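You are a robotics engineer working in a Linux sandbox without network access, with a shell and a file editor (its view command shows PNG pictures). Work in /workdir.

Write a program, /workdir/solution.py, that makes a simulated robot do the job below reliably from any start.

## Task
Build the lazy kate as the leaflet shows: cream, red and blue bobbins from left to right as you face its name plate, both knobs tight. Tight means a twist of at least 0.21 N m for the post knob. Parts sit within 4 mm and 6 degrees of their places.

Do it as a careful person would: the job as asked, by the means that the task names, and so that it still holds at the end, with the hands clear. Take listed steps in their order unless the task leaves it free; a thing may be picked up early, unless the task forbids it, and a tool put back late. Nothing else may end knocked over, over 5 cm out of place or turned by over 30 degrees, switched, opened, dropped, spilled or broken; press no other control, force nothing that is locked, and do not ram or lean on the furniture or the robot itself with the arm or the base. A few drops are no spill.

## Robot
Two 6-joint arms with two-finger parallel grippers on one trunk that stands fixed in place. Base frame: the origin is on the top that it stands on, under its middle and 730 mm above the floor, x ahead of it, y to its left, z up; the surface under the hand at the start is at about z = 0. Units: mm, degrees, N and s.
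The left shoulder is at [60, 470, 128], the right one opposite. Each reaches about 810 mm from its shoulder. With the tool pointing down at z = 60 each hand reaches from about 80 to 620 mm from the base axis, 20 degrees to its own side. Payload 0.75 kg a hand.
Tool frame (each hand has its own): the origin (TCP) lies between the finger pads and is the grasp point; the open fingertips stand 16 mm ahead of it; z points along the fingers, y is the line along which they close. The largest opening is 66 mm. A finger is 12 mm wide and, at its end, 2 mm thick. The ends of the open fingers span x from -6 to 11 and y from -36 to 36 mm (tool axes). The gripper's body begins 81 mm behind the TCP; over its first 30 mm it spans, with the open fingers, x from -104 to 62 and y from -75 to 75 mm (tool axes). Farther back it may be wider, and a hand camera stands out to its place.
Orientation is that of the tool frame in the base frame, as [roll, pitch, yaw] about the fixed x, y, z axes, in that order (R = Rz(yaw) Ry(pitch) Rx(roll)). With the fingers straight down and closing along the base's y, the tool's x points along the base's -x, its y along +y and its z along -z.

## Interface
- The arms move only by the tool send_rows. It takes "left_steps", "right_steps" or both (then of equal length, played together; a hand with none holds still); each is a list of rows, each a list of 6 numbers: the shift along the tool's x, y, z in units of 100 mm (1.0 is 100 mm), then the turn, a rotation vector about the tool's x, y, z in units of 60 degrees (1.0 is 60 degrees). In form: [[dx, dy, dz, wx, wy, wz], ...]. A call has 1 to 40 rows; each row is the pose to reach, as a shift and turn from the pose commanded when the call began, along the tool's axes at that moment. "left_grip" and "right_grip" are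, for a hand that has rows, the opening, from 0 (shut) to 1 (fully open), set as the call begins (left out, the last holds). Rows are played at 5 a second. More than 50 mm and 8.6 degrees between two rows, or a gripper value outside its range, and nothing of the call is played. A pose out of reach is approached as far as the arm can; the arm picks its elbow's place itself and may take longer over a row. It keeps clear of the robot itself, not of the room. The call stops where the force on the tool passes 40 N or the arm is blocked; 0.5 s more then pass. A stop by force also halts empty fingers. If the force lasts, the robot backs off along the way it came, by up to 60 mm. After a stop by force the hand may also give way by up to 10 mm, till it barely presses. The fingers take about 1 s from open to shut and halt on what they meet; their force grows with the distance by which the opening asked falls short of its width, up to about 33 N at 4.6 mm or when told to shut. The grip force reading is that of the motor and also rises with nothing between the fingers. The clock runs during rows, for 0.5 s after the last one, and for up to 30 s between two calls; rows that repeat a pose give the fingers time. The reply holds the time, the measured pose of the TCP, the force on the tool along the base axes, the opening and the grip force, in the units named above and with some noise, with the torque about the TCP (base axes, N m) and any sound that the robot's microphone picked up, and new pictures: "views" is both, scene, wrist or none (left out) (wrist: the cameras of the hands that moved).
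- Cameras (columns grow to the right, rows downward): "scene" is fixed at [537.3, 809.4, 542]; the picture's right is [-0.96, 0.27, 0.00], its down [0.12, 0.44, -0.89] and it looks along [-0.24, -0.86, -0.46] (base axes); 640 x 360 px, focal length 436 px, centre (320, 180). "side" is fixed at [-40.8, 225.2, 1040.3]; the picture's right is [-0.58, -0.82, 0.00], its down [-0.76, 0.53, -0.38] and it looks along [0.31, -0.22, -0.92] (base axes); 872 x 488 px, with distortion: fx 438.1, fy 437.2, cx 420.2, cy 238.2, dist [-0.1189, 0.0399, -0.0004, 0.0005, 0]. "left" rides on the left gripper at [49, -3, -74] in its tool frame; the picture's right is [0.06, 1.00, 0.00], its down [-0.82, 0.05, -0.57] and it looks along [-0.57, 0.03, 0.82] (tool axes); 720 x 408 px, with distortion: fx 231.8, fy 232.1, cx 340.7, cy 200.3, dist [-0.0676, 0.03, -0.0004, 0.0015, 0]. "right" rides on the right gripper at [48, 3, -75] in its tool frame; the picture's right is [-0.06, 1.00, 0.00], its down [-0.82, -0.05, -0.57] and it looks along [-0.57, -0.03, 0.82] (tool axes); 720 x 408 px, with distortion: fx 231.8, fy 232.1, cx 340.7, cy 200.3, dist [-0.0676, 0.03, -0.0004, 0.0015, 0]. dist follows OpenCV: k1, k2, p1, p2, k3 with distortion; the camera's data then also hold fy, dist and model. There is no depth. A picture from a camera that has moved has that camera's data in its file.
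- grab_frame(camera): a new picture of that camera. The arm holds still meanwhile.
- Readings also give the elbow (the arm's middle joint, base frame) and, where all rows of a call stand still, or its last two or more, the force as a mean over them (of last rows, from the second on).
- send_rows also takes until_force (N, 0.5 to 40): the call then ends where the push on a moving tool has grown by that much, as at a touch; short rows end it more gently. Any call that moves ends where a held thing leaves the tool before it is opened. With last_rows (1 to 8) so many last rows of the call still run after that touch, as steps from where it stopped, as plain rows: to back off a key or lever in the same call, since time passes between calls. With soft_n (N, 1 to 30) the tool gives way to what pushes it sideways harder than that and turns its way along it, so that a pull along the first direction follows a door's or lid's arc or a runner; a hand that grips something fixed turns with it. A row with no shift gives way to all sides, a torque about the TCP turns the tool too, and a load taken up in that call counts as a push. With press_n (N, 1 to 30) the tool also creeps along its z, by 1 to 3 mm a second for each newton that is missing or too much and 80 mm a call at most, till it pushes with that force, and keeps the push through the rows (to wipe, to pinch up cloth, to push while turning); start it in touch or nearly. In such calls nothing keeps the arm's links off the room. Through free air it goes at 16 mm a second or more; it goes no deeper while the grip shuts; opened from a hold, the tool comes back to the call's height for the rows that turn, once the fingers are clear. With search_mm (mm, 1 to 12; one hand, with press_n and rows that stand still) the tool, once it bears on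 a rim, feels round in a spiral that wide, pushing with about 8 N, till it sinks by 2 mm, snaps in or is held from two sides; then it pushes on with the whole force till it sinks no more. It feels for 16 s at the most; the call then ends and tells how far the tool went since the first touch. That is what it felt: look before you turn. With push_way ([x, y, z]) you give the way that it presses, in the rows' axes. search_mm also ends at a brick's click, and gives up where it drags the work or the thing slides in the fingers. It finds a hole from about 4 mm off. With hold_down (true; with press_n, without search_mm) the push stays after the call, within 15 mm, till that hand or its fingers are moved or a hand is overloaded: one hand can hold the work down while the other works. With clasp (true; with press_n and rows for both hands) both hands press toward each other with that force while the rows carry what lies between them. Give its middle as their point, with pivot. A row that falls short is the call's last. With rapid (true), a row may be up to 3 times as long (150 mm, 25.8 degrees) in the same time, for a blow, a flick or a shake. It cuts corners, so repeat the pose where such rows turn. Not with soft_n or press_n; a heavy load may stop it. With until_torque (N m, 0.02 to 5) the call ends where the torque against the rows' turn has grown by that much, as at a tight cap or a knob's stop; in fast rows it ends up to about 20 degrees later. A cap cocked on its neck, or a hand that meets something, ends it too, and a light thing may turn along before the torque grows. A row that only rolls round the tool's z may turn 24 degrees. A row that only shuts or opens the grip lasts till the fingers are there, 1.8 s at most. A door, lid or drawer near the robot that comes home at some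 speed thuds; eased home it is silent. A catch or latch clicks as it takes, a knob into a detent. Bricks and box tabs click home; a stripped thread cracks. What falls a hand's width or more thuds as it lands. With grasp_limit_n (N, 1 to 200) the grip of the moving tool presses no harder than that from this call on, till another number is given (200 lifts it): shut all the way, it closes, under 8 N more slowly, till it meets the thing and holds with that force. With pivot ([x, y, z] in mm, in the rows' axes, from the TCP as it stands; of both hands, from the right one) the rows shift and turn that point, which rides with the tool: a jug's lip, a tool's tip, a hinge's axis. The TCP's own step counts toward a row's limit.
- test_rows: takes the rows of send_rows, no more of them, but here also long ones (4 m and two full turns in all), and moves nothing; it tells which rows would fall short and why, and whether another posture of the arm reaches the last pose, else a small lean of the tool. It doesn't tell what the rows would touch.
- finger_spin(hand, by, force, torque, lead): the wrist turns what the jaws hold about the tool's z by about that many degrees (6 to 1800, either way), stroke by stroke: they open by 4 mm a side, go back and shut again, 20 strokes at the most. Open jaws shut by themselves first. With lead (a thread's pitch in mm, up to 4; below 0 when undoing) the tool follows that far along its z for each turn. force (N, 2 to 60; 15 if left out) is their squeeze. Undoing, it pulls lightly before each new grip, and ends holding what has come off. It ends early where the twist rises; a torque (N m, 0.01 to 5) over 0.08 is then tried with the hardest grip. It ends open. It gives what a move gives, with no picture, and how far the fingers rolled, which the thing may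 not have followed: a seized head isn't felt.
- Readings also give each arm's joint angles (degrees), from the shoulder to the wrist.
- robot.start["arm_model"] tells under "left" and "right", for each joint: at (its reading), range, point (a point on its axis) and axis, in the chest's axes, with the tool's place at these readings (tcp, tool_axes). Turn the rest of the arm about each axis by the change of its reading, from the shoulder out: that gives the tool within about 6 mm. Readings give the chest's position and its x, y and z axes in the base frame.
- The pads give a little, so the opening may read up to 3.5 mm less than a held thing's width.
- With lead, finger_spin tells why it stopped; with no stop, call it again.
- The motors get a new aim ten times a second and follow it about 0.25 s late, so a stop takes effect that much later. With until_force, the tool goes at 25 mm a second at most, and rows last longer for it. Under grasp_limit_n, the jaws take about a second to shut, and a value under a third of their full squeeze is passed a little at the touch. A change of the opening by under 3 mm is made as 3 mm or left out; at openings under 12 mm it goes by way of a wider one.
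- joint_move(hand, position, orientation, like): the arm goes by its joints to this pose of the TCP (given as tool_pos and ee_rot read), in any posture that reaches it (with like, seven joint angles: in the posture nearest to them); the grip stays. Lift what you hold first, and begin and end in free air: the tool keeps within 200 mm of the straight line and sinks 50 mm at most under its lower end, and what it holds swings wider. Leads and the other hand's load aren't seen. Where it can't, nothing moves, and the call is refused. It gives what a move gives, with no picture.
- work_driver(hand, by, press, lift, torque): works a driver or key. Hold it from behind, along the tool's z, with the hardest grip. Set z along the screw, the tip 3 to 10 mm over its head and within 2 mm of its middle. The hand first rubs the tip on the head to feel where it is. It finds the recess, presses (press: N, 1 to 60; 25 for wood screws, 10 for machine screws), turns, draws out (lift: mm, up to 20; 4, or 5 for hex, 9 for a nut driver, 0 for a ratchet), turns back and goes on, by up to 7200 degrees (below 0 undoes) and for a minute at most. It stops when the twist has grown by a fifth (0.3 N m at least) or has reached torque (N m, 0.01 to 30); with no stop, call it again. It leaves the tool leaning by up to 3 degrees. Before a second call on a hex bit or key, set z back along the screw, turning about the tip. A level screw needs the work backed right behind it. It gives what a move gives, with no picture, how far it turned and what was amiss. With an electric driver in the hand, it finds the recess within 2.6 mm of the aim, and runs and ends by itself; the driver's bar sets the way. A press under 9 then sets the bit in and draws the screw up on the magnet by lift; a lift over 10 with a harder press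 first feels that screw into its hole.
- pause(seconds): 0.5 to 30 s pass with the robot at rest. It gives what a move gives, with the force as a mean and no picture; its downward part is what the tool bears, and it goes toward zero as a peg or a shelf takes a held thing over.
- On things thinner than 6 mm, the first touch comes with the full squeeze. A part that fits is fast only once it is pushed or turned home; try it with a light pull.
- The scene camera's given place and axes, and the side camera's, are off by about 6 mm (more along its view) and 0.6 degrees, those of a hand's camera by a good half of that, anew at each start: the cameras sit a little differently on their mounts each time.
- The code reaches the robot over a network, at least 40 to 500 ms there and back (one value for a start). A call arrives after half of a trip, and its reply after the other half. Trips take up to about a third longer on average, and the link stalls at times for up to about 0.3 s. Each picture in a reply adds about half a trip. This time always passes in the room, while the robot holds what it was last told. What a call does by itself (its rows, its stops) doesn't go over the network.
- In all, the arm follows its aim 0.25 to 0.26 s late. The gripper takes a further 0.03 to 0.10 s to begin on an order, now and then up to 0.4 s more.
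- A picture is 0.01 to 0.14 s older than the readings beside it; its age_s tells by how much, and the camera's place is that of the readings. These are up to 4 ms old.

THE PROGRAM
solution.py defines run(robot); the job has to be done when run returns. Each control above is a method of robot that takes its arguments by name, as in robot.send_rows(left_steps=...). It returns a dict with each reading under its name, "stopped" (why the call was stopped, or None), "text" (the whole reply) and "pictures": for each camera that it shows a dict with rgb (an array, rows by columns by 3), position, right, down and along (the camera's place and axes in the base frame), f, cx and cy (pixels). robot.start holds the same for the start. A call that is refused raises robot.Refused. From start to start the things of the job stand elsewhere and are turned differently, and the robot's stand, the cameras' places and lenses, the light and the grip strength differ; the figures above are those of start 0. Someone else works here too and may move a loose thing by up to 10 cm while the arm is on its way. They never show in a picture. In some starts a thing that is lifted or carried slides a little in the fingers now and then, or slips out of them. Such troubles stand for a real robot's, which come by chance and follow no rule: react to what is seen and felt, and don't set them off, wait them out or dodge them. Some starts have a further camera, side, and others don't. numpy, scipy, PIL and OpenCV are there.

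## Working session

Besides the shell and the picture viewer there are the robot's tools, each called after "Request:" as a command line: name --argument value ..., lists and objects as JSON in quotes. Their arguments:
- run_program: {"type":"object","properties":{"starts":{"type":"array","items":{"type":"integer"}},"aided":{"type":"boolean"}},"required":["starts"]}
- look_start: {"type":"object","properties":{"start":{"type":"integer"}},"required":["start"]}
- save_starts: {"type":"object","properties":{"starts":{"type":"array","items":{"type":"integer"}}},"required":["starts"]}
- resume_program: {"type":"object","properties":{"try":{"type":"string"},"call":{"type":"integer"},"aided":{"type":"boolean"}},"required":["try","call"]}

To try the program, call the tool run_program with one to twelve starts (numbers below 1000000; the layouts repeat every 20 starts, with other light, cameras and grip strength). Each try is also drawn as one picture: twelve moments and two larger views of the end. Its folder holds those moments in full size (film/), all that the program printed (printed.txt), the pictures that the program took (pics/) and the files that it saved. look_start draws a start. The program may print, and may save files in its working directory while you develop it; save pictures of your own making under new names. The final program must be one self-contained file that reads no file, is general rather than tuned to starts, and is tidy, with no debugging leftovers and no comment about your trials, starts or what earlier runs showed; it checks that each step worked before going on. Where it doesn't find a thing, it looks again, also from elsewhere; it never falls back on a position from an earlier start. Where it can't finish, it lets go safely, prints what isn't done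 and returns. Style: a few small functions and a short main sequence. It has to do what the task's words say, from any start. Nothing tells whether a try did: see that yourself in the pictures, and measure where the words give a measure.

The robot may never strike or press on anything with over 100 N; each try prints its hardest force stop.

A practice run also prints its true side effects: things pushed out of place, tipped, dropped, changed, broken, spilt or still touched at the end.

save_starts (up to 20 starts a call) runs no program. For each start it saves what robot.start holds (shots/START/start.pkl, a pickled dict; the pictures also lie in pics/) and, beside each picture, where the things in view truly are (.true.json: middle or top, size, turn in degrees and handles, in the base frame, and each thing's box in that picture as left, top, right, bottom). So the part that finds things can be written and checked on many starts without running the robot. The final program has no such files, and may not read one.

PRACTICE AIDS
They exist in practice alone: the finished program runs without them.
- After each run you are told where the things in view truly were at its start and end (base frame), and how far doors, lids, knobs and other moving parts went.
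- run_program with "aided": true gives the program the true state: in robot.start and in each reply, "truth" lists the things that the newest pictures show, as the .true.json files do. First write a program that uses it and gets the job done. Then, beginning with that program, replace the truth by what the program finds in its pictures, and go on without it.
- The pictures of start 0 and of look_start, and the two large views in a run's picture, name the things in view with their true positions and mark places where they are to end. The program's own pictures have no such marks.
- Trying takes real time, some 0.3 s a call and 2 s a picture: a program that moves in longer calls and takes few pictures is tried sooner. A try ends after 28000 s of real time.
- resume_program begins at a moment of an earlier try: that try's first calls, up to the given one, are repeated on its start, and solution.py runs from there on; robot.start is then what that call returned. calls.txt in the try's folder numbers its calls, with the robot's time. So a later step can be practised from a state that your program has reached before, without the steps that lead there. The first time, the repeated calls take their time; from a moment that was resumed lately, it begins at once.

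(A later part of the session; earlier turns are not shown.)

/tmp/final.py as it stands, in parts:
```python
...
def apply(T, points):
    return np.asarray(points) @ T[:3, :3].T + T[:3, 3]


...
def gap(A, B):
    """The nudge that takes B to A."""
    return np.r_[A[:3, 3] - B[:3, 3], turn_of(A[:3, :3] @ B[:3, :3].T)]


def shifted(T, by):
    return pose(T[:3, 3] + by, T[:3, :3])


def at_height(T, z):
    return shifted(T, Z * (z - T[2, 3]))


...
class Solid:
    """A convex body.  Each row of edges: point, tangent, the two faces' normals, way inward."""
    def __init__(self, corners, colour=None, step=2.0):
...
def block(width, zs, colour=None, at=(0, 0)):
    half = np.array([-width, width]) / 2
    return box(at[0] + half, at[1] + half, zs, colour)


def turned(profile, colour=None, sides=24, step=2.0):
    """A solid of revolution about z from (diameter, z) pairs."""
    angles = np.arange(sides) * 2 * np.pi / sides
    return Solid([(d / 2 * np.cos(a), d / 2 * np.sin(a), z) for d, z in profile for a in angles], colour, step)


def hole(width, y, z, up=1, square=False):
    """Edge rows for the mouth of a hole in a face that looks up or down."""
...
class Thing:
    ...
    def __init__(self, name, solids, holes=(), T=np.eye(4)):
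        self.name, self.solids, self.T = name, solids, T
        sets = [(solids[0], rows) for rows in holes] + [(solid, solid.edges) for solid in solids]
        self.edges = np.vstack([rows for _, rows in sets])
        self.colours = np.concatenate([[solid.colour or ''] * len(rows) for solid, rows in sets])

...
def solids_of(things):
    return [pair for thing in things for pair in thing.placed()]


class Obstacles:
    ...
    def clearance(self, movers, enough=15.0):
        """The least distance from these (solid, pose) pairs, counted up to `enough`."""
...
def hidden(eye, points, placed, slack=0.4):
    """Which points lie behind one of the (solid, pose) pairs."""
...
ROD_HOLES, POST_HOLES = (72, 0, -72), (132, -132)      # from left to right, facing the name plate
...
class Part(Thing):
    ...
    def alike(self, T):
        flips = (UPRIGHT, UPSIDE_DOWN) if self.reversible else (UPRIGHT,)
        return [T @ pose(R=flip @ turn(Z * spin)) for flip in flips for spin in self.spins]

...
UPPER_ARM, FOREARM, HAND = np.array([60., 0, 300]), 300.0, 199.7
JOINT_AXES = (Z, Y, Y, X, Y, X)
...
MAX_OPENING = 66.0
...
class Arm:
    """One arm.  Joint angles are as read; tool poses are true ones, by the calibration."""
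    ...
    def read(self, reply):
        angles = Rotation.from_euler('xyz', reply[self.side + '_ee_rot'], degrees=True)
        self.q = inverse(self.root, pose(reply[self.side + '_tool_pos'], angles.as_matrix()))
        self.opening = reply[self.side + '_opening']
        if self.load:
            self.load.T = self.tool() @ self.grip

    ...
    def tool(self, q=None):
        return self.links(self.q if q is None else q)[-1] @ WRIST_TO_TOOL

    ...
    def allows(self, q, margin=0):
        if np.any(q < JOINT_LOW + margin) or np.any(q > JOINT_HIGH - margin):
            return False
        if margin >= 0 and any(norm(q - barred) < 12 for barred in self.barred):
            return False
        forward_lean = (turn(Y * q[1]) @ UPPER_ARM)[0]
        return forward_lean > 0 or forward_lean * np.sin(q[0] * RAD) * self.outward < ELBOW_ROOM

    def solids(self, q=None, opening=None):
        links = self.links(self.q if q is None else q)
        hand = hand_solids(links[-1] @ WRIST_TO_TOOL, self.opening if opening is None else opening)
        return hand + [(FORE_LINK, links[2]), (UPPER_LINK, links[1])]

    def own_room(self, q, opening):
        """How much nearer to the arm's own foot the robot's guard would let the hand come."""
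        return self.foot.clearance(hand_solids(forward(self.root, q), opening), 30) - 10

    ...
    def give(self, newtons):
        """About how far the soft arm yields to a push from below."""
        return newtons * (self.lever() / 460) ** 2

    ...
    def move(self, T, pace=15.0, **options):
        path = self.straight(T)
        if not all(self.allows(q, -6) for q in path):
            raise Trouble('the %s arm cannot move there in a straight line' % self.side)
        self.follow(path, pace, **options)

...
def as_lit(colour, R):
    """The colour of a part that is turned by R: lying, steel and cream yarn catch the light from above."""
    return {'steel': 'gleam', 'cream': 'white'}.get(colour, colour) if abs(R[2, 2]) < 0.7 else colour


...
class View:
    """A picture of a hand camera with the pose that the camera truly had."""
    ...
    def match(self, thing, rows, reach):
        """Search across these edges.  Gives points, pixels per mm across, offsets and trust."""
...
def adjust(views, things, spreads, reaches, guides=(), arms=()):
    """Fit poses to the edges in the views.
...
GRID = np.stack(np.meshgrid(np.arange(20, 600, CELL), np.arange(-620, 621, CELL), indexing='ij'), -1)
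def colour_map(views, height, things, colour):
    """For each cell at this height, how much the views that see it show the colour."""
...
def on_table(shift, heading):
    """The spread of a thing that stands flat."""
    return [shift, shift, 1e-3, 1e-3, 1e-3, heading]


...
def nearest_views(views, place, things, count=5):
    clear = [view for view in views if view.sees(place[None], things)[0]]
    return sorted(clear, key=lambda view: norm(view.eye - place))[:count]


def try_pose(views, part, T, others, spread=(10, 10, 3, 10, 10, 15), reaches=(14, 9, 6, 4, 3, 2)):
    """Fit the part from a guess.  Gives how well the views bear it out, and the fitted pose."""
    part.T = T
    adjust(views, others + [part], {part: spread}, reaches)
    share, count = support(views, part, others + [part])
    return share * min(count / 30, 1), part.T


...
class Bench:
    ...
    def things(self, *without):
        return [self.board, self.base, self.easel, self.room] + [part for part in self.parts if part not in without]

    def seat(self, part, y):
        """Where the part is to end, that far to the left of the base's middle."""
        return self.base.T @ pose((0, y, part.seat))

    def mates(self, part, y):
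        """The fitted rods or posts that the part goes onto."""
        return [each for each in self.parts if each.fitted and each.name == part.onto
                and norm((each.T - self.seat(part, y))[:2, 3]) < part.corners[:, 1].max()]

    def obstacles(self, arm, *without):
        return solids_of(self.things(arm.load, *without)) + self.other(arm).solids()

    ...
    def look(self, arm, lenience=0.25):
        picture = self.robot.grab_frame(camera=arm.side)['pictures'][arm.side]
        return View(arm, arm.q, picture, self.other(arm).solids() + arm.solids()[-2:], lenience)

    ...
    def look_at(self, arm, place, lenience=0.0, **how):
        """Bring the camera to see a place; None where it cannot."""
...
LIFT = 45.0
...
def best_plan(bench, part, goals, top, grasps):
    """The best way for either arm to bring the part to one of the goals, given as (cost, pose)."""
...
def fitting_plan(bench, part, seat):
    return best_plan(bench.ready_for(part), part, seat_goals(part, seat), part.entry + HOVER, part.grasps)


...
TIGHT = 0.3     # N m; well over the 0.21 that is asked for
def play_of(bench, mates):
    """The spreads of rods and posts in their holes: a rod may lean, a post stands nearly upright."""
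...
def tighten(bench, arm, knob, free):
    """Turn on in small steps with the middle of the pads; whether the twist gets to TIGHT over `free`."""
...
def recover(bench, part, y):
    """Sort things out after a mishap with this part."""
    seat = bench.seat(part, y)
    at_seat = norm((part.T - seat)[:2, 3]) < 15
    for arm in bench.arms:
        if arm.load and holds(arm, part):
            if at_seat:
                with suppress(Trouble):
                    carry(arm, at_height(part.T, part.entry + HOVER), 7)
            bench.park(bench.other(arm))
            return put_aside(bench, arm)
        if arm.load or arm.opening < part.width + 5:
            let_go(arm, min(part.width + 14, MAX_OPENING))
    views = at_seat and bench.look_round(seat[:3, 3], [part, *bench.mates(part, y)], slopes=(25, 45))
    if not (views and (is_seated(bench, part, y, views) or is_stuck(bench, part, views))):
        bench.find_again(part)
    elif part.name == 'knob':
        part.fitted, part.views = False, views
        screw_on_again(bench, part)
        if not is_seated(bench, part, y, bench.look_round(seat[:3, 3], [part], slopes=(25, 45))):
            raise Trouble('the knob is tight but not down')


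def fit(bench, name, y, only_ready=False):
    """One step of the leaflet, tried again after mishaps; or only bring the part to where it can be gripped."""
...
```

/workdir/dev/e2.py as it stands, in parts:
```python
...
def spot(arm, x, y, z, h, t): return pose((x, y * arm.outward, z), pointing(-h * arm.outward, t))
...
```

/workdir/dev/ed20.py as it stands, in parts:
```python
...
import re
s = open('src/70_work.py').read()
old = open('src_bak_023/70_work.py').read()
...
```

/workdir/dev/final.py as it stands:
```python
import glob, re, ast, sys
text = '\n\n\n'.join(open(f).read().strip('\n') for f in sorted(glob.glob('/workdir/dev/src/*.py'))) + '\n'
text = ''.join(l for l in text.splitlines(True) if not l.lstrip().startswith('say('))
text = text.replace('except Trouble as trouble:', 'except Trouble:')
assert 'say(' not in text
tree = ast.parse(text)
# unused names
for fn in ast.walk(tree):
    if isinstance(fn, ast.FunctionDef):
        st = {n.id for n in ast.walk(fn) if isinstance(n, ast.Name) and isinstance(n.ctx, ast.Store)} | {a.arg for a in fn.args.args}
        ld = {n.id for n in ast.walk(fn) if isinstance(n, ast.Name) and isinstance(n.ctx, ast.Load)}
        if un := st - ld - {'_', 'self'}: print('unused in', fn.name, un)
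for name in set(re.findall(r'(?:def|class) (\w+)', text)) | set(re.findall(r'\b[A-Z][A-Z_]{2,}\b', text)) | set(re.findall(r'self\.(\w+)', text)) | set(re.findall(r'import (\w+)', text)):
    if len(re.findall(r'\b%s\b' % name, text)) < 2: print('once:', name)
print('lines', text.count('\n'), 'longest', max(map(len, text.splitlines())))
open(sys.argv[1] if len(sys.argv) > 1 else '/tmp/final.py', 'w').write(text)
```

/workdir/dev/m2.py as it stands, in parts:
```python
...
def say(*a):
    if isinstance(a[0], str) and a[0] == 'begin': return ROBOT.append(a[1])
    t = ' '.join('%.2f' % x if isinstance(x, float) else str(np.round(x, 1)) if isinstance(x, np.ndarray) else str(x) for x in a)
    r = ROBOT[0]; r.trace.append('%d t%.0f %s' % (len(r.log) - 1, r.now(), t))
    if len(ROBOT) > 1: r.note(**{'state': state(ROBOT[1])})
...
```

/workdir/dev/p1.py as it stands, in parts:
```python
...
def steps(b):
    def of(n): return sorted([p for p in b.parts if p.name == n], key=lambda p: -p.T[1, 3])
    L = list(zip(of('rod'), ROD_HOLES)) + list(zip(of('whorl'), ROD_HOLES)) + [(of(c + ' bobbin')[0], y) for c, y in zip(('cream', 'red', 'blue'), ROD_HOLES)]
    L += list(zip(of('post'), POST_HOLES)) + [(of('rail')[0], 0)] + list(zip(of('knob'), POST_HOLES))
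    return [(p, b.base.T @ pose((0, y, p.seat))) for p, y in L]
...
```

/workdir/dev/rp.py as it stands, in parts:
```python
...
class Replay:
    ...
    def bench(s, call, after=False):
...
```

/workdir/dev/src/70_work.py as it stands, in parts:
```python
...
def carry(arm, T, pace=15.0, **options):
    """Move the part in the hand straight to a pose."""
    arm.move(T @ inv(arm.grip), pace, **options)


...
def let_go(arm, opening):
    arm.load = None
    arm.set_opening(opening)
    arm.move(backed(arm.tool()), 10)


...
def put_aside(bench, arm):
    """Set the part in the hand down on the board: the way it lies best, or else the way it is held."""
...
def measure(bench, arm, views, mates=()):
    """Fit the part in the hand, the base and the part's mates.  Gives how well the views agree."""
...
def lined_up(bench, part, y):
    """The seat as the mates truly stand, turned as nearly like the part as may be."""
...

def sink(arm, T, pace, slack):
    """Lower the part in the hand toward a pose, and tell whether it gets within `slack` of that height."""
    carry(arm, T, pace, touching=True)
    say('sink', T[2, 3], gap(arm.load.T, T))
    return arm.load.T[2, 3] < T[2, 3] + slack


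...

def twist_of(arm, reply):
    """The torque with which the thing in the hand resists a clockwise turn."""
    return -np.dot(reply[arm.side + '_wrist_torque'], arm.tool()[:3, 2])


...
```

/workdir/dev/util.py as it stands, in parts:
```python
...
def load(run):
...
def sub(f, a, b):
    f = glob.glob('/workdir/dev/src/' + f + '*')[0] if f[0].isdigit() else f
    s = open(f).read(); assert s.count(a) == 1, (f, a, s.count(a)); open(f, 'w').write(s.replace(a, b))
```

```bash
cd /workdir/dev
cat > ed22.py <<'EOF'
from util import sub
s = open('src/70_work.py').read()
sub('70', s[s.index('def sink('):s.index('def twist_of(')], '''def sink(arm, T, pace, slack, wiggles=(0 * X,)):
    """Lower the part in the hand toward a pose, shifted by each wiggle in turn, until it is within `slack` of that height."""
    for wiggle in wiggles:
        carry(arm, shifted(T, wiggle), pace, touching=True)
        say('sink', T[2, 3], gap(arm.load.T, T))
        if arm.load.T[2, 3] < T[2, 3] + slack:
            return True
    return False


def on_both_studs(bench, arm, goal):
    """Ease the rail down a little, and look whether both ends have gone on: with one end off, it would jam further down."""
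    rail = arm.load
    sink(arm, at_height(goal, rail.entry - 5), 3, 1, np.outer((0, 2.5, 5), -Z))
    measure(bench, arm, [bench.look(each) for each in bench.arms])
    say('ends', apply(rail.T, np.outer(POST_HOLES, Y))[:, 2])
    return apply(rail.T, np.outer(POST_HOLES, Y))[:, 2].max() < rail.entry - 2


def lower(bench, arm, y, stance):
    """Slide the part home from just above its mouth and let go; False if it sticks."""
    part, height = arm.load, stance.T[2, 3]
    goal = lined_up(bench, part, y)
    if not (on_both_studs(bench, arm, goal) if part.name == 'rail' else sink(arm, at_height(goal, part.entry - 9), 3, 4.5)):
        return False
    goal[:2, 3] = bench.seat(part, y)[:2, 3]
    wiggles = np.array([0 * X, X, -X, Y, -Y]) * 3
    sink(arm, at_height(goal, part.entry - 18), 3, 5, wiggles)
    depth, slack = (3, 7) if height <= part.seat else (0, 15)
    if not sink(arm, at_height(goal, height - depth), 7, slack, wiggles):
        return False
    let_go(arm, stance.opening)
    return True


''')
sub('80', '''        with suppress(Trouble):
            if arm.load:
                put_aside(bench, arm)''', '''        with suppress(Exception):
            if arm.load:
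                put_aside(bench, arm)''')
EOF
python3 ed22.py; python3 final.py; awk 'length>120' /tmp/final.py | wc -l; awk 'length>132' /tmp/final.py | wc -l;  awk 'length>132 {print FNR": "$0}' /tmp/final.py; grep -nE "#" /tmp/final.py | grep -v -- "-----" | cut -c1-200 | sed 's/  */ /g'
```

```text
once: BORDER_REPLICATE
once: run
once: INTER_LINEAR
lines 1803 longest 147
43
15
260:     return [grasp(tilt, height, (4, depth), abs(tilt - 90) / 40 + abs(height) / 40) for tilt in (50, 70, 90, 110, 130) for height in heights]
305:     grasps = [grasp(tilt, 50, (4, depth), abs(tilt - 35) / 40 + (depth - 4) / 4) for tilt in (20, 35, 50, 65) for depth in (4, 15.5)]
342:     grasps = [grasp(tilt, 38, (4, depth), abs(tilt - 25) / 40 + (depth - 4) / 4) for tilt in (-20, 0, 15, 30, 45, 60) for depth in (4, 9)]
346:         tenon = Solid([(x * w, y * w, z) for w, z in ((7.2, -58), (7.2, -77.5), (5.7, -79.5)) for x in (-1, 1) for y in (-1, 1)], 'wood')
744:     joints = [twist(points, slopes, link[:3, 3])[:, 3:] @ (link[:3, :3] @ axis) for link, axis in zip(arm.links(view.q), JOINT_AXES)]
783:         now = np.concatenate([gap(thing.T, starts[thing]) for thing in spreads] + [a.error for a in arms] + [v.slack for v in views])
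978:             score = colour_map(views, floor + height + min(height, 5), others, as_lit(part.colour, R)) * (np.abs(GRID[..., 1]) < 555)
1134:             if not hidden(eye, points, screens).any() and obstacles.clearance(arm.solids(q, MAX_OPENING), arm.own_room(q, MAX_OPENING)) > 18:
1173:             while len(views) < count and (view := self.look_at(arm, place, subject=subject, unlike=[*unlike, *(v.heading for v in views)], **how)):
1210:         views = [view for slopes in ((55, 75), (35, 45)) for view in self.look_round(np.r_[last[:2], 50], slopes=slopes, nearest=240)]
1390:     try_pose([view] + nearest_views(part.views, before[:3, 3], others, 3), part, before, others, (3, 3, 1, 3, 3, 3), (12, 8, 5, 3, 2))
1495:     guesses = [pose(pad - Z * drop, turn(tool[:3, 1] * swing)) @ shifted(held, -pad) for drop in (0, 10) for swing in (0, 12, -12, 25, -25)]
1531:     return bench.look_at(bench.other(arm), mouth, 0.25, subject=[part, bench.base, *mates], keep_clear=swept, unlike=unlike, slopes=(15, 30, 45))
1542:         share = measure(bench, arm, [bench.look(arm)] + ([bench.look(helper) if moves else side] if side else []), bench.mates(part, y))
1690:     share, T = max((try_pose(views, part, at_height(before, z), bench.things(part), (3, 3, 4, 5, 5, 3)) for z in heights), key=lambda fit: fit[0])
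205:SURE, CLEAR = 0.45, 0.65 # the share of its outline at which a thing counts as seen, and as seen beyond doubt
207:ROD_HOLES, POST_HOLES = (72, 0, -72), (132, -132) # from left to right, facing the name plate
266: rests = (UPRIGHT,) # ways in which it can lie
267: leans = () # further turns from these in which it may be found
268: spins = range(0, 360, 15) # turns about z that leave it alike
269: reversible = True # whether it is alike upside down
270: spare_grasps = [] # further grasps, only for setting it down elsewhere or another way up
271: onto = None # the kind of part that it is put onto
272: sure = SURE # the support at which it counts as seen
273: slopes = (50, 70) # how steeply it is best looked at
274: drops = (0,) # how far above its seat it may be let go
275: lenience = 0.0 # how far its edges count from nearby where their colour seems wrong
276: width = seat = entry = 0.0 # where it is gripped; heights of its middle in place, and as it starts to go on
389:ELBOW_ROOM = 70 # how far an elbow may swing outward of its shoulder: a wall may stand there
452: # joint offsets, the arm's foot (shift, tilt), the camera's mount (shift, turn)
460: self.barred = [] # postures that the robot would not take
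462: self.load, self.grip = None, None # the part in the hand and its pose in the tool frame
464: self.aim = self.q.copy() # what the joints were last told
465: self.sag = np.zeros(6) # how far they rest from their aim, friction aside
466: self.way = np.zeros(6) # which way each was last driven
588:# Middle and spread of log(R/G), log(B/G) and log(G), measured from the board's green.
597:BLUR = 2.5 # mm beside a thing in which its colour runs into the ground's
720: if thing.name == 'rod' and abs(thing.T[2, 2]) < 0.7: # lying, it gleams along its middle: only hue marks its flanks
806:# The table as a grid, seen from above.
992:# Tool poses of the left hand (place, heading, tilt); the right hand's are their mirror images.
1231:HOVER = 25.0 # how far above its mouth a part is first measured
1234:# The pose of the part while the fingers shut or open, and how wide they stand round it.
1413: if part.name == 'rod' and abs(source[2, 2]) < 0.7: # too thin to judge its height: the tips ride on the floor
1473:STROKE = 150 # the wrist turns from -STROKE to STROKE degrees
1474:TIGHT = 0.3 # N m; well over the 0.21 that is asked for
1630: arm.move(shifted(arm.tool(), -Z * arm.give(8)), 4, touching=True) # the turning may have drawn the post up
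```

```bash
cd /workdir/dev; cp -r src src_bak_028; cat > wrap.py <<'EOF'
import glob, ast, re
W = 120
def breaks(line):
    stack, quote, out = [], None, []
    for i, c in enumerate(line):
        if quote:
            if c == quote: quote = None
        elif c in '\'"': quote = c
        elif c == '#': break
        elif c in '([{': stack.append(i)
        elif c in ')]}':
            if stack: stack.pop()
        elif c == ' ' and stack:
            rest = line[i + 1:]
            kind = 0 if rest.startswith('for ') else 1 if line[i - 1] == ',' else 2 if re.match(r'(and|or|if|\+) ', rest) else None
            if kind is not None and i <= W and stack[-1] + 1 + len(rest) <= W:
                out.append((len(stack), kind, i if kind == 0 else -i, i, stack[-1] + 1))
    return out
for f in sorted(glob.glob('src/*.py')):
    s = open(f).read(); out = []
    for line in s.split('\n'):
        if len(line) > W and not line.lstrip().startswith('say('):
            b = breaks(line)
            if b:
                _, _, _, i, ind = min(b); new = [line[:i], ' ' * ind + line[i + 1:]]
                print('\n'.join(new)); out += new; continue
            print('LEFT', f[4:6], repr(line))
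        out.append(line)
    t = '\n'.join(out); assert ast.dump(ast.parse(s)) == ast.dump(ast.parse(t))
    open(f, 'w').write(t)
EOF
python3 wrap.py
```

```text
        near = np.flatnonzero(~covered & (toward @ toward - np.maximum(rays @ toward,
                                                                       0) ** 2 < (solid.radius + 4) ** 2))
    solids = [box((-165, 165), (-440, 440), (8.4, BOARD_TOP), 'green', 5),
              box((-164, 164), (-439, 439), (-20, 8.5), step=5)]
    leaflet = Solid([(x, y, z) for y in (-220, 220)
                     for x, z in ((178, 66), (178, 88), (378, 352), (420, 352), (420, 66))], step=8)
    return [grasp(tilt, height, (4, depth), abs(tilt - 90) / 40 + abs(height) / 40)
            for tilt in (50, 70, 90, 110, 130) for height in heights]
    grasps = [grasp(tilt, 50, (4, depth), abs(tilt - 35) / 40 + (depth - 4) / 4)
              for tilt in (20, 35, 50, 65) for depth in (4, 15.5)]
        super().__init__('whorl', 'brown', [turned([(35.5, -5), (35.5, 5)], 'brown')],
                         [hole(10, 0, 5 * s, s) for s in (1, -1)])
        solids = [turned([(55.2, 41 * s), (55.2, 46 * s)], 'wood')
                  for s in (1, -1)] + [turned([(52.8, -41), (52.8, 41)], colour)]
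    grasps = [grasp(tilt, 38, (4, depth), abs(tilt - 25) / 40 + (depth - 4) / 4)
              for tilt in (-20, 0, 15, 30, 45, 60) for depth in (4, 9)]
        tenon = Solid([(x * w, y * w, z)
                       for w, z in ((7.2, -58), (7.2, -77.5), (5.7, -79.5)) for x in (-1, 1) for y in (-1, 1)], 'wood')
        super().__init__('post', 'wood',
                         [block(21.8, (-58, 52.5), 'wood'), tenon, turned([(8, 52.5), (8, 79.5)], 'steel', 16)])
    for offset, axis, angle in zip((0 * X, 0 * X, UPPER_ARM, X * FOREARM, 0 * X, 0 * X), JOINT_AXES,
                                   q - [0, 0, 90, 0, 0, 0]):
    return [np.array([np.interp(t, marks, column) for column in path.T])
            for t in np.cumsum(speeds) / speeds.sum() * marks[-1]]
    'shining brown': ((0.36, -0.04, 0.25), (0.04, 0.045, 0.25)), 'shaded brass': ((0.55, -1.1, -0.8),
                                                                                  (0.12, 0.35, 0.45)),
        self.fingers = [(solid, self.tool @ pose(Y * side * self.opening / 2))
                        for side in (-1, 1) for solid in FINGERS[side]]
        for placed, slack in ((self.fingers, 0.4 if own_fingers else -1.2), (self.in_sight, -2),
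                              (solids_of(things), -berth)):
LEFT 40 "        if thing.name == 'rod' and abs(thing.T[2, 2]) < 0.7:      # lying, it gleams along its middle: only hue marks its flanks"
        return points, np.einsum('ni,nij->nj', across, slopes), steps[5:-5][best] + np.clip(peak, -0.5,
                                                                                            0.5), trust[pick]
    joints = [twist(points, slopes, link[:3, 3])[:, 3:] @ (link[:3, :3] @ axis)
              for link, axis in zip(arm.links(view.q), JOINT_AXES)]
    spread = [np.array(s, float)
              for s in spreads.values()] + [Arm.ERROR_SPREAD] * len(arms) + [View.SLACK_SPREAD] * len(views)
        now = np.concatenate([gap(thing.T, starts[thing]) for thing in spreads] + [a.error for a in arms]
                             + [v.slack for v in views])
LEFT 45 '    """The area in the pictures where the part\'s skin has its own colour, for each nudge of the part; and its whole area."""'
            score = colour_map(views, floor + height + min(height, 5), others,
                               as_lit(part.colour, R)) * (np.abs(GRID[..., 1]) < 555)
SURVEY = [((220, 440, 255), 60, -25), ((230, 130, 270), 50, -25), ((240, 110, 250), 90, -20),
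          ((320, 200, 245), -10, 30),
          ((380, 170, 250), -20, -5), ((220, 130, 245), -90, -10), ((430, 390, 245), -100, -25), ((230, 450, 250), -90,
                                                                                                  15)]
            return obstacles.clearance(arm.solids(q, opening) + load,
                                       arm.own_room(q, opening)) if arm.allows(q, -7) else -99
        stops = [*ways_out(arm, arm.q), *ways_out(arm, goal), posture(arm, *PARKED),
                 posture(arm, (300, 200, 380), -30, 20)]
        for reach, slope, heading in itertools.product(nearest + np.array([0, 40, 90, 160, 250]), slopes,
                                                       range(0, 360, 15)):
            if not hidden(eye, points, screens).any() and obstacles.clearance(arm.solids(q, MAX_OPENING),
                                                                              arm.own_room(q, MAX_OPENING)) > 18:
            while len(views) < count and (view := self.look_at(arm, place, subject=subject,
                                                               unlike=[*unlike, *(v.heading for v in views)], **how)):
        views = [view for slopes in ((55, 75), (35, 45))
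                 for view in self.look_round(np.r_[last[:2], 50], slopes=slopes, nearest=240)]
    return best_plan(bench, part, [(0, T) for T in part.alike(spot)], spot[2, 3] + LIFT,
                     part.grasps + part.spare_grasps)
    try_pose([view] + nearest_views(part.views, before[:3, 3], others, 3), part, before, others, (3, 3, 1, 3, 3, 3),
             (12, 8, 5, 3, 2))
    guesses = [pose(pad - Z * drop, turn(tool[:3, 1] * swing)) @ shifted(held, -pad)
               for drop in (0, 10) for swing in (0, 12, -12, 25, -25)]
    adjust(views, others + [part], {part: spread, bench.base: on_table(0.7, 0.2), **play_of(bench, mates)},
           (8, 5, 3, 2, 2))
    return bench.look_at(bench.other(arm), mouth, 0.25, subject=[part, bench.base, *mates], keep_clear=swept,
                         unlike=unlike, slopes=(15, 30, 45))
        share = measure(bench, arm, [bench.look(arm)] + ([bench.look(helper) if moves else side] if side else []),
                        bench.mates(part, y))
LEFT 70 '    """Lower the part in the hand toward a pose, shifted by each wiggle in turn, until it is within `slack` of that height."""'
LEFT 70 '    """Ease the rail down a little, and look whether both ends have gone on: with one end off, it would jam further down."""'
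    if not (on_both_studs(bench, arm, goal)
            if part.name == 'rail' else sink(arm, at_height(goal, part.entry - 9), 3, 4.5)):
            arm.move(shifted(arm.tool(), -Z * arm.give(8)), 4,
                     touching=True)     # the turning may have drawn the post up
    share, T = max((try_pose(views, part, at_height(before, z), bench.things(part), (3, 3, 4, 5, 5, 3))
                    for z in heights), key=lambda fit: fit[0])
LEFT 80 '    """What to do next about a loose part of this name, and the plan for it; over the bound, it is rather moved first."""'
    plans = sorted(filter(None, (fitting_plan(bench, part, bench.seat(part, y)) for part in parts)),
                   key=lambda plan: plan.cost)
```

```bash
cd /workdir/dev; cat > ed23.py <<'EOF'
from util import sub
import re, glob
def fix(prefix, start, lines, new):
    f = glob.glob('src/%s*' % prefix)[0]; L = open(f).read().split('\n')
    k = [i for i, l in enumerate(L) if l.lstrip().startswith(start)]; assert len(k) == 1, (start, k)
    L[k[0]:k[0] + lines] = new.strip('\n').split('\n'); open(f, 'w').write('\n'.join(L))
fix('10', 'near = np.flatnonzero(~covered', 2, '''
        off_line = toward @ toward - np.maximum(rays @ toward, 0) ** 2
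        near = np.flatnonzero(~covered & (off_line < (solid.radius + 4) ** 2))''')
fix('20', 'leaflet = Solid(', 2, '''
    profile = (178, 66), (178, 88), (378, 352), (420, 352), (420, 66)
    leaflet = Solid([(x, y, z) for y in (-220, 220) for x, z in profile], step=8)''')
fix('20', 'solids = [turned([(55.2', 3, '''
        flanges = [turned([(55.2, 41 * s), (55.2, 46 * s)], 'wood') for s in (1, -1)]
        yarn = turned([(52.8, -41), (52.8, 41)], colour)
        super().__init__(colour + ' bobbin', colour, [*flanges, yarn], [hole(10, 0, 46 * s, s) for s in (1, -1)])''')
fix('20', 'tenon = Solid(', 4, '''
        profile = (7.2, -58), (7.2, -77.5), (5.7, -79.5)
        tenon = Solid([(x * w, y * w, z) for w, z in profile for x in (-1, 1) for y in (-1, 1)], 'wood')
        stud = turned([(8, 52.5), (8, 79.5)], 'steel', 16)
        super().__init__('post', 'wood', [block(21.8, (-58, 52.5), 'wood'), tenon, stud])''')
fix('30', 'frames = [root]', 3, '''
    frames, offsets = [root], (0 * X, 0 * X, UPPER_ARM, X * FOREARM, 0 * X, 0 * X)
    for offset, axis, angle in zip(offsets, JOINT_AXES, q - [0, 0, 90, 0, 0, 0]):''')
fix('40', "'green': ((0, 0", 8, '''
    'green': ((0, 0, -0.05), (0.06, 0.07, 0.35)),
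    'table': ((0.22, -0.13, 0.75), (0.07, 0.06, 0.25)),
    'wood': ((0.36, -0.31, 0.35), (0.08, 0.11, 0.5)),
    'brown': ((0.47, -0.17, -0.25), (0.08, 0.08, 0.35)),
    'shining brown': ((0.36, -0.04, 0.25), (0.04, 0.045, 0.25)),
    'black': ((0.19, 0.03, -0.4), (0.05, 0.08, 0.5)),
    'steel': ((0.21, -0.08, 0.05), (0.1, 0.12, 0.55)),
    'gleam': ((0.16, 0.06, 0.3), (0.05, 0.06, 0.45)),
    'cream': ((0.23, -0.09, 0.27), (0.04, 0.05, 0.22)),
    'white': ((0.19, -0.02, 0.82), (0.04, 0.035, 0.22)),
    'red': ((1.05, -0.3, -0.85), (0.25, 0.25, 0.5)),
    'blue': ((-0.2, 0.4, -0.5), (0.2, 0.17, 0.45)),
    'brass': ((0.33, -0.55, 0.2), (0.13, 0.3, 0.6)),
    'shaded brass': ((0.55, -1.1, -0.8), (0.12, 0.35, 0.45))}''')
fix('40', "for placed, slack in ((self.fingers", 2, '''
        screens = (self.fingers, 0.4 if own_fingers else -1.2), (self.in_sight, -2), (solids_of(things), -berth)
        for placed, slack in screens:''')
fix('40', "if thing.name == 'rod' and abs(thing.T", 1, '''
        if thing.name == 'rod' and abs(thing.T[2, 2]) < 0.7:      # lying, it gleams: only hue marks its flanks''')
fix('40', "return points, np.einsum('ni,nij->nj'", 2, '''
        offsets = steps[5:-5][best] + np.clip(peak, -0.5, 0.5)
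        return points, np.einsum('ni,nij->nj', across, slopes), offsets, trust[pick]''')
fix('40', "spread = [np.array(s, float)", 2, '''
    spread = [np.array(s, float) for s in spreads.values()]
    spread += [Arm.ERROR_SPREAD] * len(arms) + [View.SLACK_SPREAD] * len(views)''')
fix('45', '"""The area in the pictures where', 1, '''
    """The area in the pictures where the part's skin has its own colour, for each nudge; and its whole area."""''')
fix('45', 'score = colour_map(views, floor', 2, '''
            score = colour_map(views, floor + height + min(height, 5), others, as_lit(part.colour, R))
            score *= np.abs(GRID[..., 1]) < 555''')
fix('50', 'SURVEY = [', 4, '''
SURVEY = [((220, 440, 255), 60, -25), ((230, 130, 270), 50, -25), ((240, 110, 250), 90, -20),
          ((320, 200, 245), -10, 30), ((380, 170, 250), -20, -5), ((220, 130, 245), -90, -10),
          ((430, 390, 245), -100, -25), ((230, 450, 250), -90, 15)]''')
fix('50', 'def room(q):', 4, '''
        def room(q):
            if not arm.allows(q, -7):
                return -99
            load = arm.load.placed(arm.tool(q) @ arm.grip) if arm.load else []
            return obstacles.clearance(arm.solids(q, opening) + load, arm.own_room(q, opening))''')
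fix('50', 'ranked = []', 3, '''
        ranked, reaches = [], nearest + np.array([0, 40, 90, 160, 250])
        for reach, slope, heading in itertools.product(reaches, slopes, range(0, 360, 15)):''')
fix('50', 'if not hidden(eye, points, screens)', 2, '''
            if hidden(eye, points, screens).any():
                continue
            if obstacles.clearance(arm.solids(q, MAX_OPENING), arm.own_room(q, MAX_OPENING)) > 18:''')
fix('50', 'while len(views) < count and', 3, '''
            while len(views) < count:
                view = self.look_at(arm, place, subject=subject, unlike=[*unlike, *(v.heading for v in views)], **how)
                if not view:
                    break
                views.append(view)''')
fix('60', 'return best_plan(bench, part, [(0, T) for T in part.alike(spot)]', 2, '''
    goals = [(0, T) for T in part.alike(spot)]
    return best_plan(bench, part, goals, spot[2, 3] + LIFT, part.grasps + part.spare_grasps)''')
fix('70', 'try_pose([view] + nearest_views', 2, '''
    views = [view] + nearest_views(part.views, before[:3, 3], others, 3)
    try_pose(views, part, before, others, (3, 3, 1, 3, 3, 3), (12, 8, 5, 3, 2))''')
fix('70', 'adjust(views, others + [part], {part: spread, bench.base', 2, '''
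    spreads = {part: spread, bench.base: on_table(0.7, 0.2), **play_of(bench, mates)}
    adjust(views, others + [part], spreads, (8, 5, 3, 2, 2))''')
fix('70', 'share = measure(bench, arm, [bench.look(arm)] + (', 2, '''
        views = [bench.look(arm)]
        if side:
            views.append(bench.look(helper) if moves else side)
        share = measure(bench, arm, views, bench.mates(part, y))''')
fix('70', '"""Lower the part in the hand toward', 1, '''
    """Lower the part in the hand toward a pose, with each wiggle in turn, until it is within `slack` of that height."""''')
fix('70', '"""Ease the rail down a little', 1, '''
    """Ease the rail down a little, and look whether both ends are on: with one end off, it would jam further down."""''')
fix('70', 'if not (on_both_studs(bench, arm, goal)', 2, '''
    if part.name == 'rail':
        entered = on_both_studs(bench, arm, goal)
    else:
        entered = sink(arm, at_height(goal, part.entry - 9), 3, 4.5)
    if not entered:''')
fix('70', 'arm.move(shifted(arm.tool(), -Z * arm.give(8))', 2, '''
            arm.move(shifted(arm.tool(), -Z * arm.give(8)), 4, touching=True)     # turning may draw the post up''')
fix('70', 'share, T = max((try_pose(views, part, at_height(before', 2, '''
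    fits = [try_pose(views, part, at_height(before, z), bench.things(part), (3, 3, 4, 5, 5, 3)) for z in heights]
    share, T = max(fits, key=lambda fit: fit[0])''')
fix('80', '"""What to do next about a loose', 1, '''
    """What to do next about a loose part of this name, and the plan; if that costs over the bound, move it first."""''')
fix('80', 'plans = sorted(filter(None', 2, '''
    plans = [plan for part in parts if (plan := fitting_plan(bench, part, bench.seat(part, y)))]
    plans.sort(key=lambda plan: plan.cost)''')
EOF
python3 ed23.py; python3 final.py; diff -r src_bak_028 src | grep -E '^>' | cut -c1-125 | head -130
```

```text
once: INTER_LINEAR
once: run
once: BORDER_REPLICATE
lines 1852 longest 120
>         off_line = toward @ toward - np.maximum(rays @ toward, 0) ** 2
>         near = np.flatnonzero(~covered & (off_line < (solid.radius + 4) ** 2))
>     solids = [box((-165, 165), (-440, 440), (8.4, BOARD_TOP), 'green', 5),
>               box((-164, 164), (-439, 439), (-20, 8.5), step=5)]
>     profile = (178, 66), (178, 88), (378, 352), (420, 352), (420, 66)
>     leaflet = Solid([(x, y, z) for y in (-220, 220) for x, z in profile], step=8)
>     return [grasp(tilt, height, (4, depth), abs(tilt - 90) / 40 + abs(height) / 40)
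>             for tilt in (50, 70, 90, 110, 130) for height in heights]
>     grasps = [grasp(tilt, 50, (4, depth), abs(tilt - 35) / 40 + (depth - 4) / 4)
>               for tilt in (20, 35, 50, 65) for depth in (4, 15.5)]
>         super().__init__('whorl', 'brown', [turned([(35.5, -5), (35.5, 5)], 'brown')],
>                          [hole(10, 0, 5 * s, s) for s in (1, -1)])
>         flanges = [turned([(55.2, 41 * s), (55.2, 46 * s)], 'wood') for s in (1, -1)]
>         yarn = turned([(52.8, -41), (52.8, 41)], colour)
>         super().__init__(colour + ' bobbin', colour, [*flanges, yarn], [hole(10, 0, 46 * s, s) for s in (1, -1)])
>     grasps = [grasp(tilt, 38, (4, depth), abs(tilt - 25) / 40 + (depth - 4) / 4)
>               for tilt in (-20, 0, 15, 30, 45, 60) for depth in (4, 9)]
>         profile = (7.2, -58), (7.2, -77.5), (5.7, -79.5)
>         tenon = Solid([(x * w, y * w, z) for w, z in profile for x in (-1, 1) for y in (-1, 1)], 'wood')
>         stud = turned([(8, 52.5), (8, 79.5)], 'steel', 16)
>         super().__init__('post', 'wood', [block(21.8, (-58, 52.5), 'wood'), tenon, stud])
>     frames, offsets = [root], (0 * X, 0 * X, UPPER_ARM, X * FOREARM, 0 * X, 0 * X)
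>     for offset, axis, angle in zip(offsets, JOINT_AXES, q - [0, 0, 90, 0, 0, 0]):
>     return [np.array([np.interp(t, marks, column) for column in path.T])
>             for t in np.cumsum(speeds) / speeds.sum() * marks[-1]]
>     'green': ((0, 0, -0.05), (0.06, 0.07, 0.35)),
>     'table': ((0.22, -0.13, 0.75), (0.07, 0.06, 0.25)),
>     'wood': ((0.36, -0.31, 0.35), (0.08, 0.11, 0.5)),
>     'brown': ((0.47, -0.17, -0.25), (0.08, 0.08, 0.35)),
>     'shining brown': ((0.36, -0.04, 0.25), (0.04, 0.045, 0.25)),
>     'black': ((0.19, 0.03, -0.4), (0.05, 0.08, 0.5)),
>     'steel': ((0.21, -0.08, 0.05), (0.1, 0.12, 0.55)),
>     'gleam': ((0.16, 0.06, 0.3), (0.05, 0.06, 0.45)),
>     'cream': ((0.23, -0.09, 0.27), (0.04, 0.05, 0.22)),
>     'white': ((0.19, -0.02, 0.82), (0.04, 0.035, 0.22)),
>     'red': ((1.05, -0.3, -0.85), (0.25, 0.25, 0.5)),
>     'blue': ((-0.2, 0.4, -0.5), (0.2, 0.17, 0.45)),
>     'brass': ((0.33, -0.55, 0.2), (0.13, 0.3, 0.6)),
>     'shaded brass': ((0.55, -1.1, -0.8), (0.12, 0.35, 0.45))}
>         self.fingers = [(solid, self.tool @ pose(Y * side * self.opening / 2))
>                         for side in (-1, 1) for solid in FINGERS[side]]
>         screens = (self.fingers, 0.4 if own_fingers else -1.2), (self.in_sight, -2), (solids_of(things), -berth)
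>         for placed, slack in screens:
>         if thing.name == 'rod' and abs(thing.T[2, 2]) < 0.7:      # lying, it gleams: only hue marks its flanks
>         offsets = steps[5:-5][best] + np.clip(peak, -0.5, 0.5)
>         return points, np.einsum('ni,nij->nj', across, slopes), offsets, trust[pick]
>     joints = [twist(points, slopes, link[:3, 3])[:, 3:] @ (link[:3, :3] @ axis)
>               for link, axis in zip(arm.links(view.q), JOINT_AXES)]
>     spread = [np.array(s, float) for s in spreads.values()]
>     spread += [Arm.ERROR_SPREAD] * len(arms) + [View.SLACK_SPREAD] * len(views)
>         now = np.concatenate([gap(thing.T, starts[thing]) for thing in spreads] + [a.error for a in arms]
>                              + [v.slack for v in views])
>     """The area in the pictures where the part's skin has its own colour, for each nudge; and its whole area."""
>             score = colour_map(views, floor + height + min(height, 5), others, as_lit(part.colour, R))
>             score *= np.abs(GRID[..., 1]) < 555
> SURVEY = [((220, 440, 255), 60, -25), ((230, 130, 270), 50, -25), ((240, 110, 250), 90, -20),
>           ((320, 200, 245), -10, 30), ((380, 170, 250), -20, -5), ((220, 130, 245), -90, -10),
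>           ((430, 390, 245), -100, -25), ((230, 450, 250), -90, 15)]
>             if not arm.allows(q, -7):
>                 return -99
>             return obstacles.clearance(arm.solids(q, opening) + load, arm.own_room(q, opening))
>         stops = [*ways_out(arm, arm.q), *ways_out(arm, goal), posture(arm, *PARKED),
>                  posture(arm, (300, 200, 380), -30, 20)]
>         ranked, reaches = [], nearest + np.array([0, 40, 90, 160, 250])
>         for reach, slope, heading in itertools.product(reaches, slopes, range(0, 360, 15)):
>             if hidden(eye, points, screens).any():
>                 continue
>             if obstacles.clearance(arm.solids(q, MAX_OPENING), arm.own_room(q, MAX_OPENING)) > 18:
>             while len(views) < count:
>                 view = self.look_at(arm, place, subject=subject, unlike=[*unlike, *(v.heading for v in views)], **how)
>                 if not view:
>                     break
>         views = [view for slopes in ((55, 75), (35, 45))
>                  for view in self.look_round(np.r_[last[:2], 50], slopes=slopes, nearest=240)]
>     goals = [(0, T) for T in part.alike(spot)]
>     return best_plan(bench, part, goals, spot[2, 3] + LIFT, part.grasps + part.spare_grasps)
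>     views = [view] + nearest_views(part.views, before[:3, 3], others, 3)
>     try_pose(views, part, before, others, (3, 3, 1, 3, 3, 3), (12, 8, 5, 3, 2))
>     guesses = [pose(pad - Z * drop, turn(tool[:3, 1] * swing)) @ shifted(held, -pad)
>                for drop in (0, 10) for swing in (0, 12, -12, 25, -25)]
>     spreads = {part: spread, bench.base: on_table(0.7, 0.2), **play_of(bench, mates)}
>     adjust(views, others + [part], spreads, (8, 5, 3, 2, 2))
>     return bench.look_at(bench.other(arm), mouth, 0.25, subject=[part, bench.base, *mates], keep_clear=swept,
>                          unlike=unlike, slopes=(15, 30, 45))
>         views = [bench.look(arm)]
>         if side:
>             views.append(bench.look(helper) if moves else side)
>         share = measure(bench, arm, views, bench.mates(part, y))
>     """Lower the part in the hand toward a pose, with each wiggle in turn, until it is within `slack` of that height."""
>     """Ease the rail down a little, and look whether both ends are on: with one end off, it would jam further down."""
>     if part.name == 'rail':
>         entered = on_both_studs(bench, arm, goal)
>     else:
>         entered = sink(arm, at_height(goal, part.entry - 9), 3, 4.5)
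>     if not entered:
>             arm.move(shifted(arm.tool(), -Z * arm.give(8)), 4, touching=True)     # turning may draw the post up
>     fits = [try_pose(views, part, at_height(before, z), bench.things(part), (3, 3, 4, 5, 5, 3)) for z in heights]
>     share, T = max(fits, key=lambda fit: fit[0])
>     """What to do next about a loose part of this name, and the plan; if that costs over the bound, move it first."""
>     plans = [plan for part in parts if (plan := fitting_plan(bench, part, bench.seat(part, y)))]
>     plans.sort(key=lambda plan: plan.cost)
```

```bash
cd /workdir/dev; export OMP_NUM_THREADS=1; cat > ed24.py <<'EOF'
from util import sub
sub('70', '''"""Turn on in small steps with the middle of the pads; whether the twist gets to TIGHT over `free`."""''',
 '''"""Turn on in small steps with the middle of the pads, toward TIGHT.  Gives the twist reached over `free`."""''')
sub('70', '    return min(twists[-2:]) >= TIGHT\n', '    return min(twists[-2:])\n')
sub('70', '''        elif tighten(bench, arm, knob, np.clip(np.median(free), 0, 0.1)):
''', '''        elif (twist := tighten(bench, arm, knob, np.clip(np.median(free), 0, 0.1))) >= TIGHT:
            print('A knob is tight at %.2f N m.' % twist)
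''')
sub('70', "elif (twist := tighten", "elif (torque := tighten")
sub('70', "% twist)", "% torque)")
sub('80', '''            say('TROUBLE', trouble)
''', '''            say('TROUBLE', trouble)
            print('Trying again: %s.' % trouble)
''')
EOF
python3 ed24.py; sed -i "/except Trouble as trouble/d" final.py; python3 final.py /workdir/solution.py; time python3 bench.py 028_start180 | tail -20; head -30 ../runs/028_start180/calls.txt; sed -n '/^# -* the job/,$p' ../solution.py
```

```text
once: run
once: BORDER_REPLICATE
once: INTER_LINEAR
lines 1854 longest 120
028180 24s re0.77/0.92 cr0.76/0.66 bl0.57/0.86 ra0.87/0.83 wh0.87/0.86 wh0.84/0.87 wh0.90/0.86(0.93) kn0.80/0.76 kn0.73/0.82
1 3.7 s send_rows
2 6.2 s send_rows
3 9.5 s send_rows
4 9.7 s grab_frame
5 13.4 s send_rows
6 13.6 s grab_frame
7 16.4 s send_rows
8 16.6 s grab_frame
9 21.5 s send_rows
10 21.7 s grab_frame
11 24.5 s send_rows
12 24.7 s grab_frame
13 28.3 s send_rows
14 28.6 s grab_frame
15 32.0 s send_rows
16 32.2 s grab_frame
17 35.0 s send_rows
18 35.2 s grab_frame
19 40.3 s send_rows
20 43.8 s send_rows
21 44.0 s grab_frame
22 47.6 s send_rows
23 47.8 s grab_frame
24 50.6 s send_rows
25 50.9 s grab_frame
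26 55.7 s send_rows
27 55.9 s grab_frame
28 58.8 s send_rows
29 59.0 s grab_frame
30 62.6 s send_rows
# ---------------------------------------------------------------- the job

def take_stock(bench):
    """Find every part of the kit, the tall ones first."""
    bobbins = [Bobbin(colour) for colour in ('red', 'cream', 'blue')]
    for part in [Post(), Post(), Rod(), Rod(), Rod(), *bobbins, Rail(), Whorl(), Whorl(), Whorl(), Knob(), Knob()]:
        if not bench.find(part, bench.views):
            bench.search(part)


def look_again(bench, plan):
    bench.find_again(plan.part)


def choose(bench, name, y, bound=99):
    """What to do next about a loose part of this name, and the plan; if that costs over the bound, move it first."""
    parts = sorted((part for part in bench.parts if part.name == name and not part.fitted),
                   key=lambda part: norm((part.T - bench.seat(part, y))[:2, 3]))
    plans = [plan for part in parts if (plan := fitting_plan(bench, part, bench.seat(part, y)))]
    plans.sort(key=lambda plan: plan.cost)
    if plans and plans[0].cost < bound:
        return pick_up, plans[0]
    for part in parts:
        if name == 'rail' and (plan := drawing_plan(bench, part)):
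            return draw_nearer, plan
        if plan := staging_plan(bench, part, bench.seat(part, y)):
            return restage, plan
    if plans:
        return pick_up, plans[0]
    for part in parts:
        if not part.seen_twice:
            return look_again, Plan(0, part, None, None, None, None)
    raise Lost('a %s lies where no hand can grip it' % name)


def recover(bench, part, y):
    """Sort things out after a mishap with this part."""
    seat = bench.seat(part, y)
    at_seat = norm((part.T - seat)[:2, 3]) < 15
    for arm in bench.arms:
        if arm.load and holds(arm, part):
            if at_seat:
                with suppress(Trouble):
                    carry(arm, at_height(part.T, part.entry + HOVER), 7)
            bench.park(bench.other(arm))
            return put_aside(bench, arm)
        if arm.load or arm.opening < part.width + 5:
            let_go(arm, min(part.width + 14, MAX_OPENING))
    views = at_seat and bench.look_round(seat[:3, 3], [part, *bench.mates(part, y)], slopes=(25, 45))
    if not (views and (is_seated(bench, part, y, views) or is_stuck(bench, part, views))):
        bench.find_again(part)
    elif part.name == 'knob':
        part.fitted, part.views = False, views
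        screw_on_again(bench, part)
        if not is_seated(bench, part, y, bench.look_round(seat[:3, 3], [part], slopes=(25, 45))):
            raise Trouble('the knob is tight but not down')


def fit(bench, name, y, only_ready=False):
    """One step of the leaflet, tried again after mishaps; or only bring the part to where it can be gripped."""
    part, troubled = None, False
    for attempt in range(20):
        try:
            if troubled and part:
                recover(bench, part, y)
            troubled = False
            if arm := next((arm for arm in bench.arms if arm.load), None):
                insert(bench, arm, y)
                troubled = not is_seated(bench, part, y, [bench.look(each) for each in bench.arms])
                continue
            bench.park_both()
            if part and part.fitted:
                return
            action, plan = choose(bench, name, y, 5.5 if only_ready and attempt < 3 else 99)
            part = plan.part
            if only_ready and action is pick_up:
                return
            action(bench, plan)
        except Trouble as trouble:
            print('Trying again: %s.' % trouble)
            troubled = True
    raise Lost('the %s could not be fitted' % name)


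def stand_clear(bench):
    """Put down whatever is still held and take both hands away."""
    for arm in bench.arms:
        with suppress(Exception):
            if arm.load:
                put_aside(bench, arm)
    for arm in bench.arms:
        with suppress(Trouble):
            if arm.load or arm.opening < 30:
                let_go(arm, MAX_OPENING)
            bench.park(arm)


def run(robot):
    bench, steps = Bench(robot), list(STEPS)
    try:
        bench.calibrate()
        take_stock(bench)
        bench.find_name_plate()
        fit(bench, 'rail', 0, only_ready=True)
        while steps:
            fit(bench, *steps[0])
            steps.pop(0)
        print('The lazy kate is built, and both knobs are tight.')
    except Exception as reason:
        print('Stopped: %s. Not fitted: %s.' % (reason, ', '.join(name for name, _ in steps)))
        stand_clear(bench)
real	0m25.597s
user	0m24.036s
sys	0m0.854s
```

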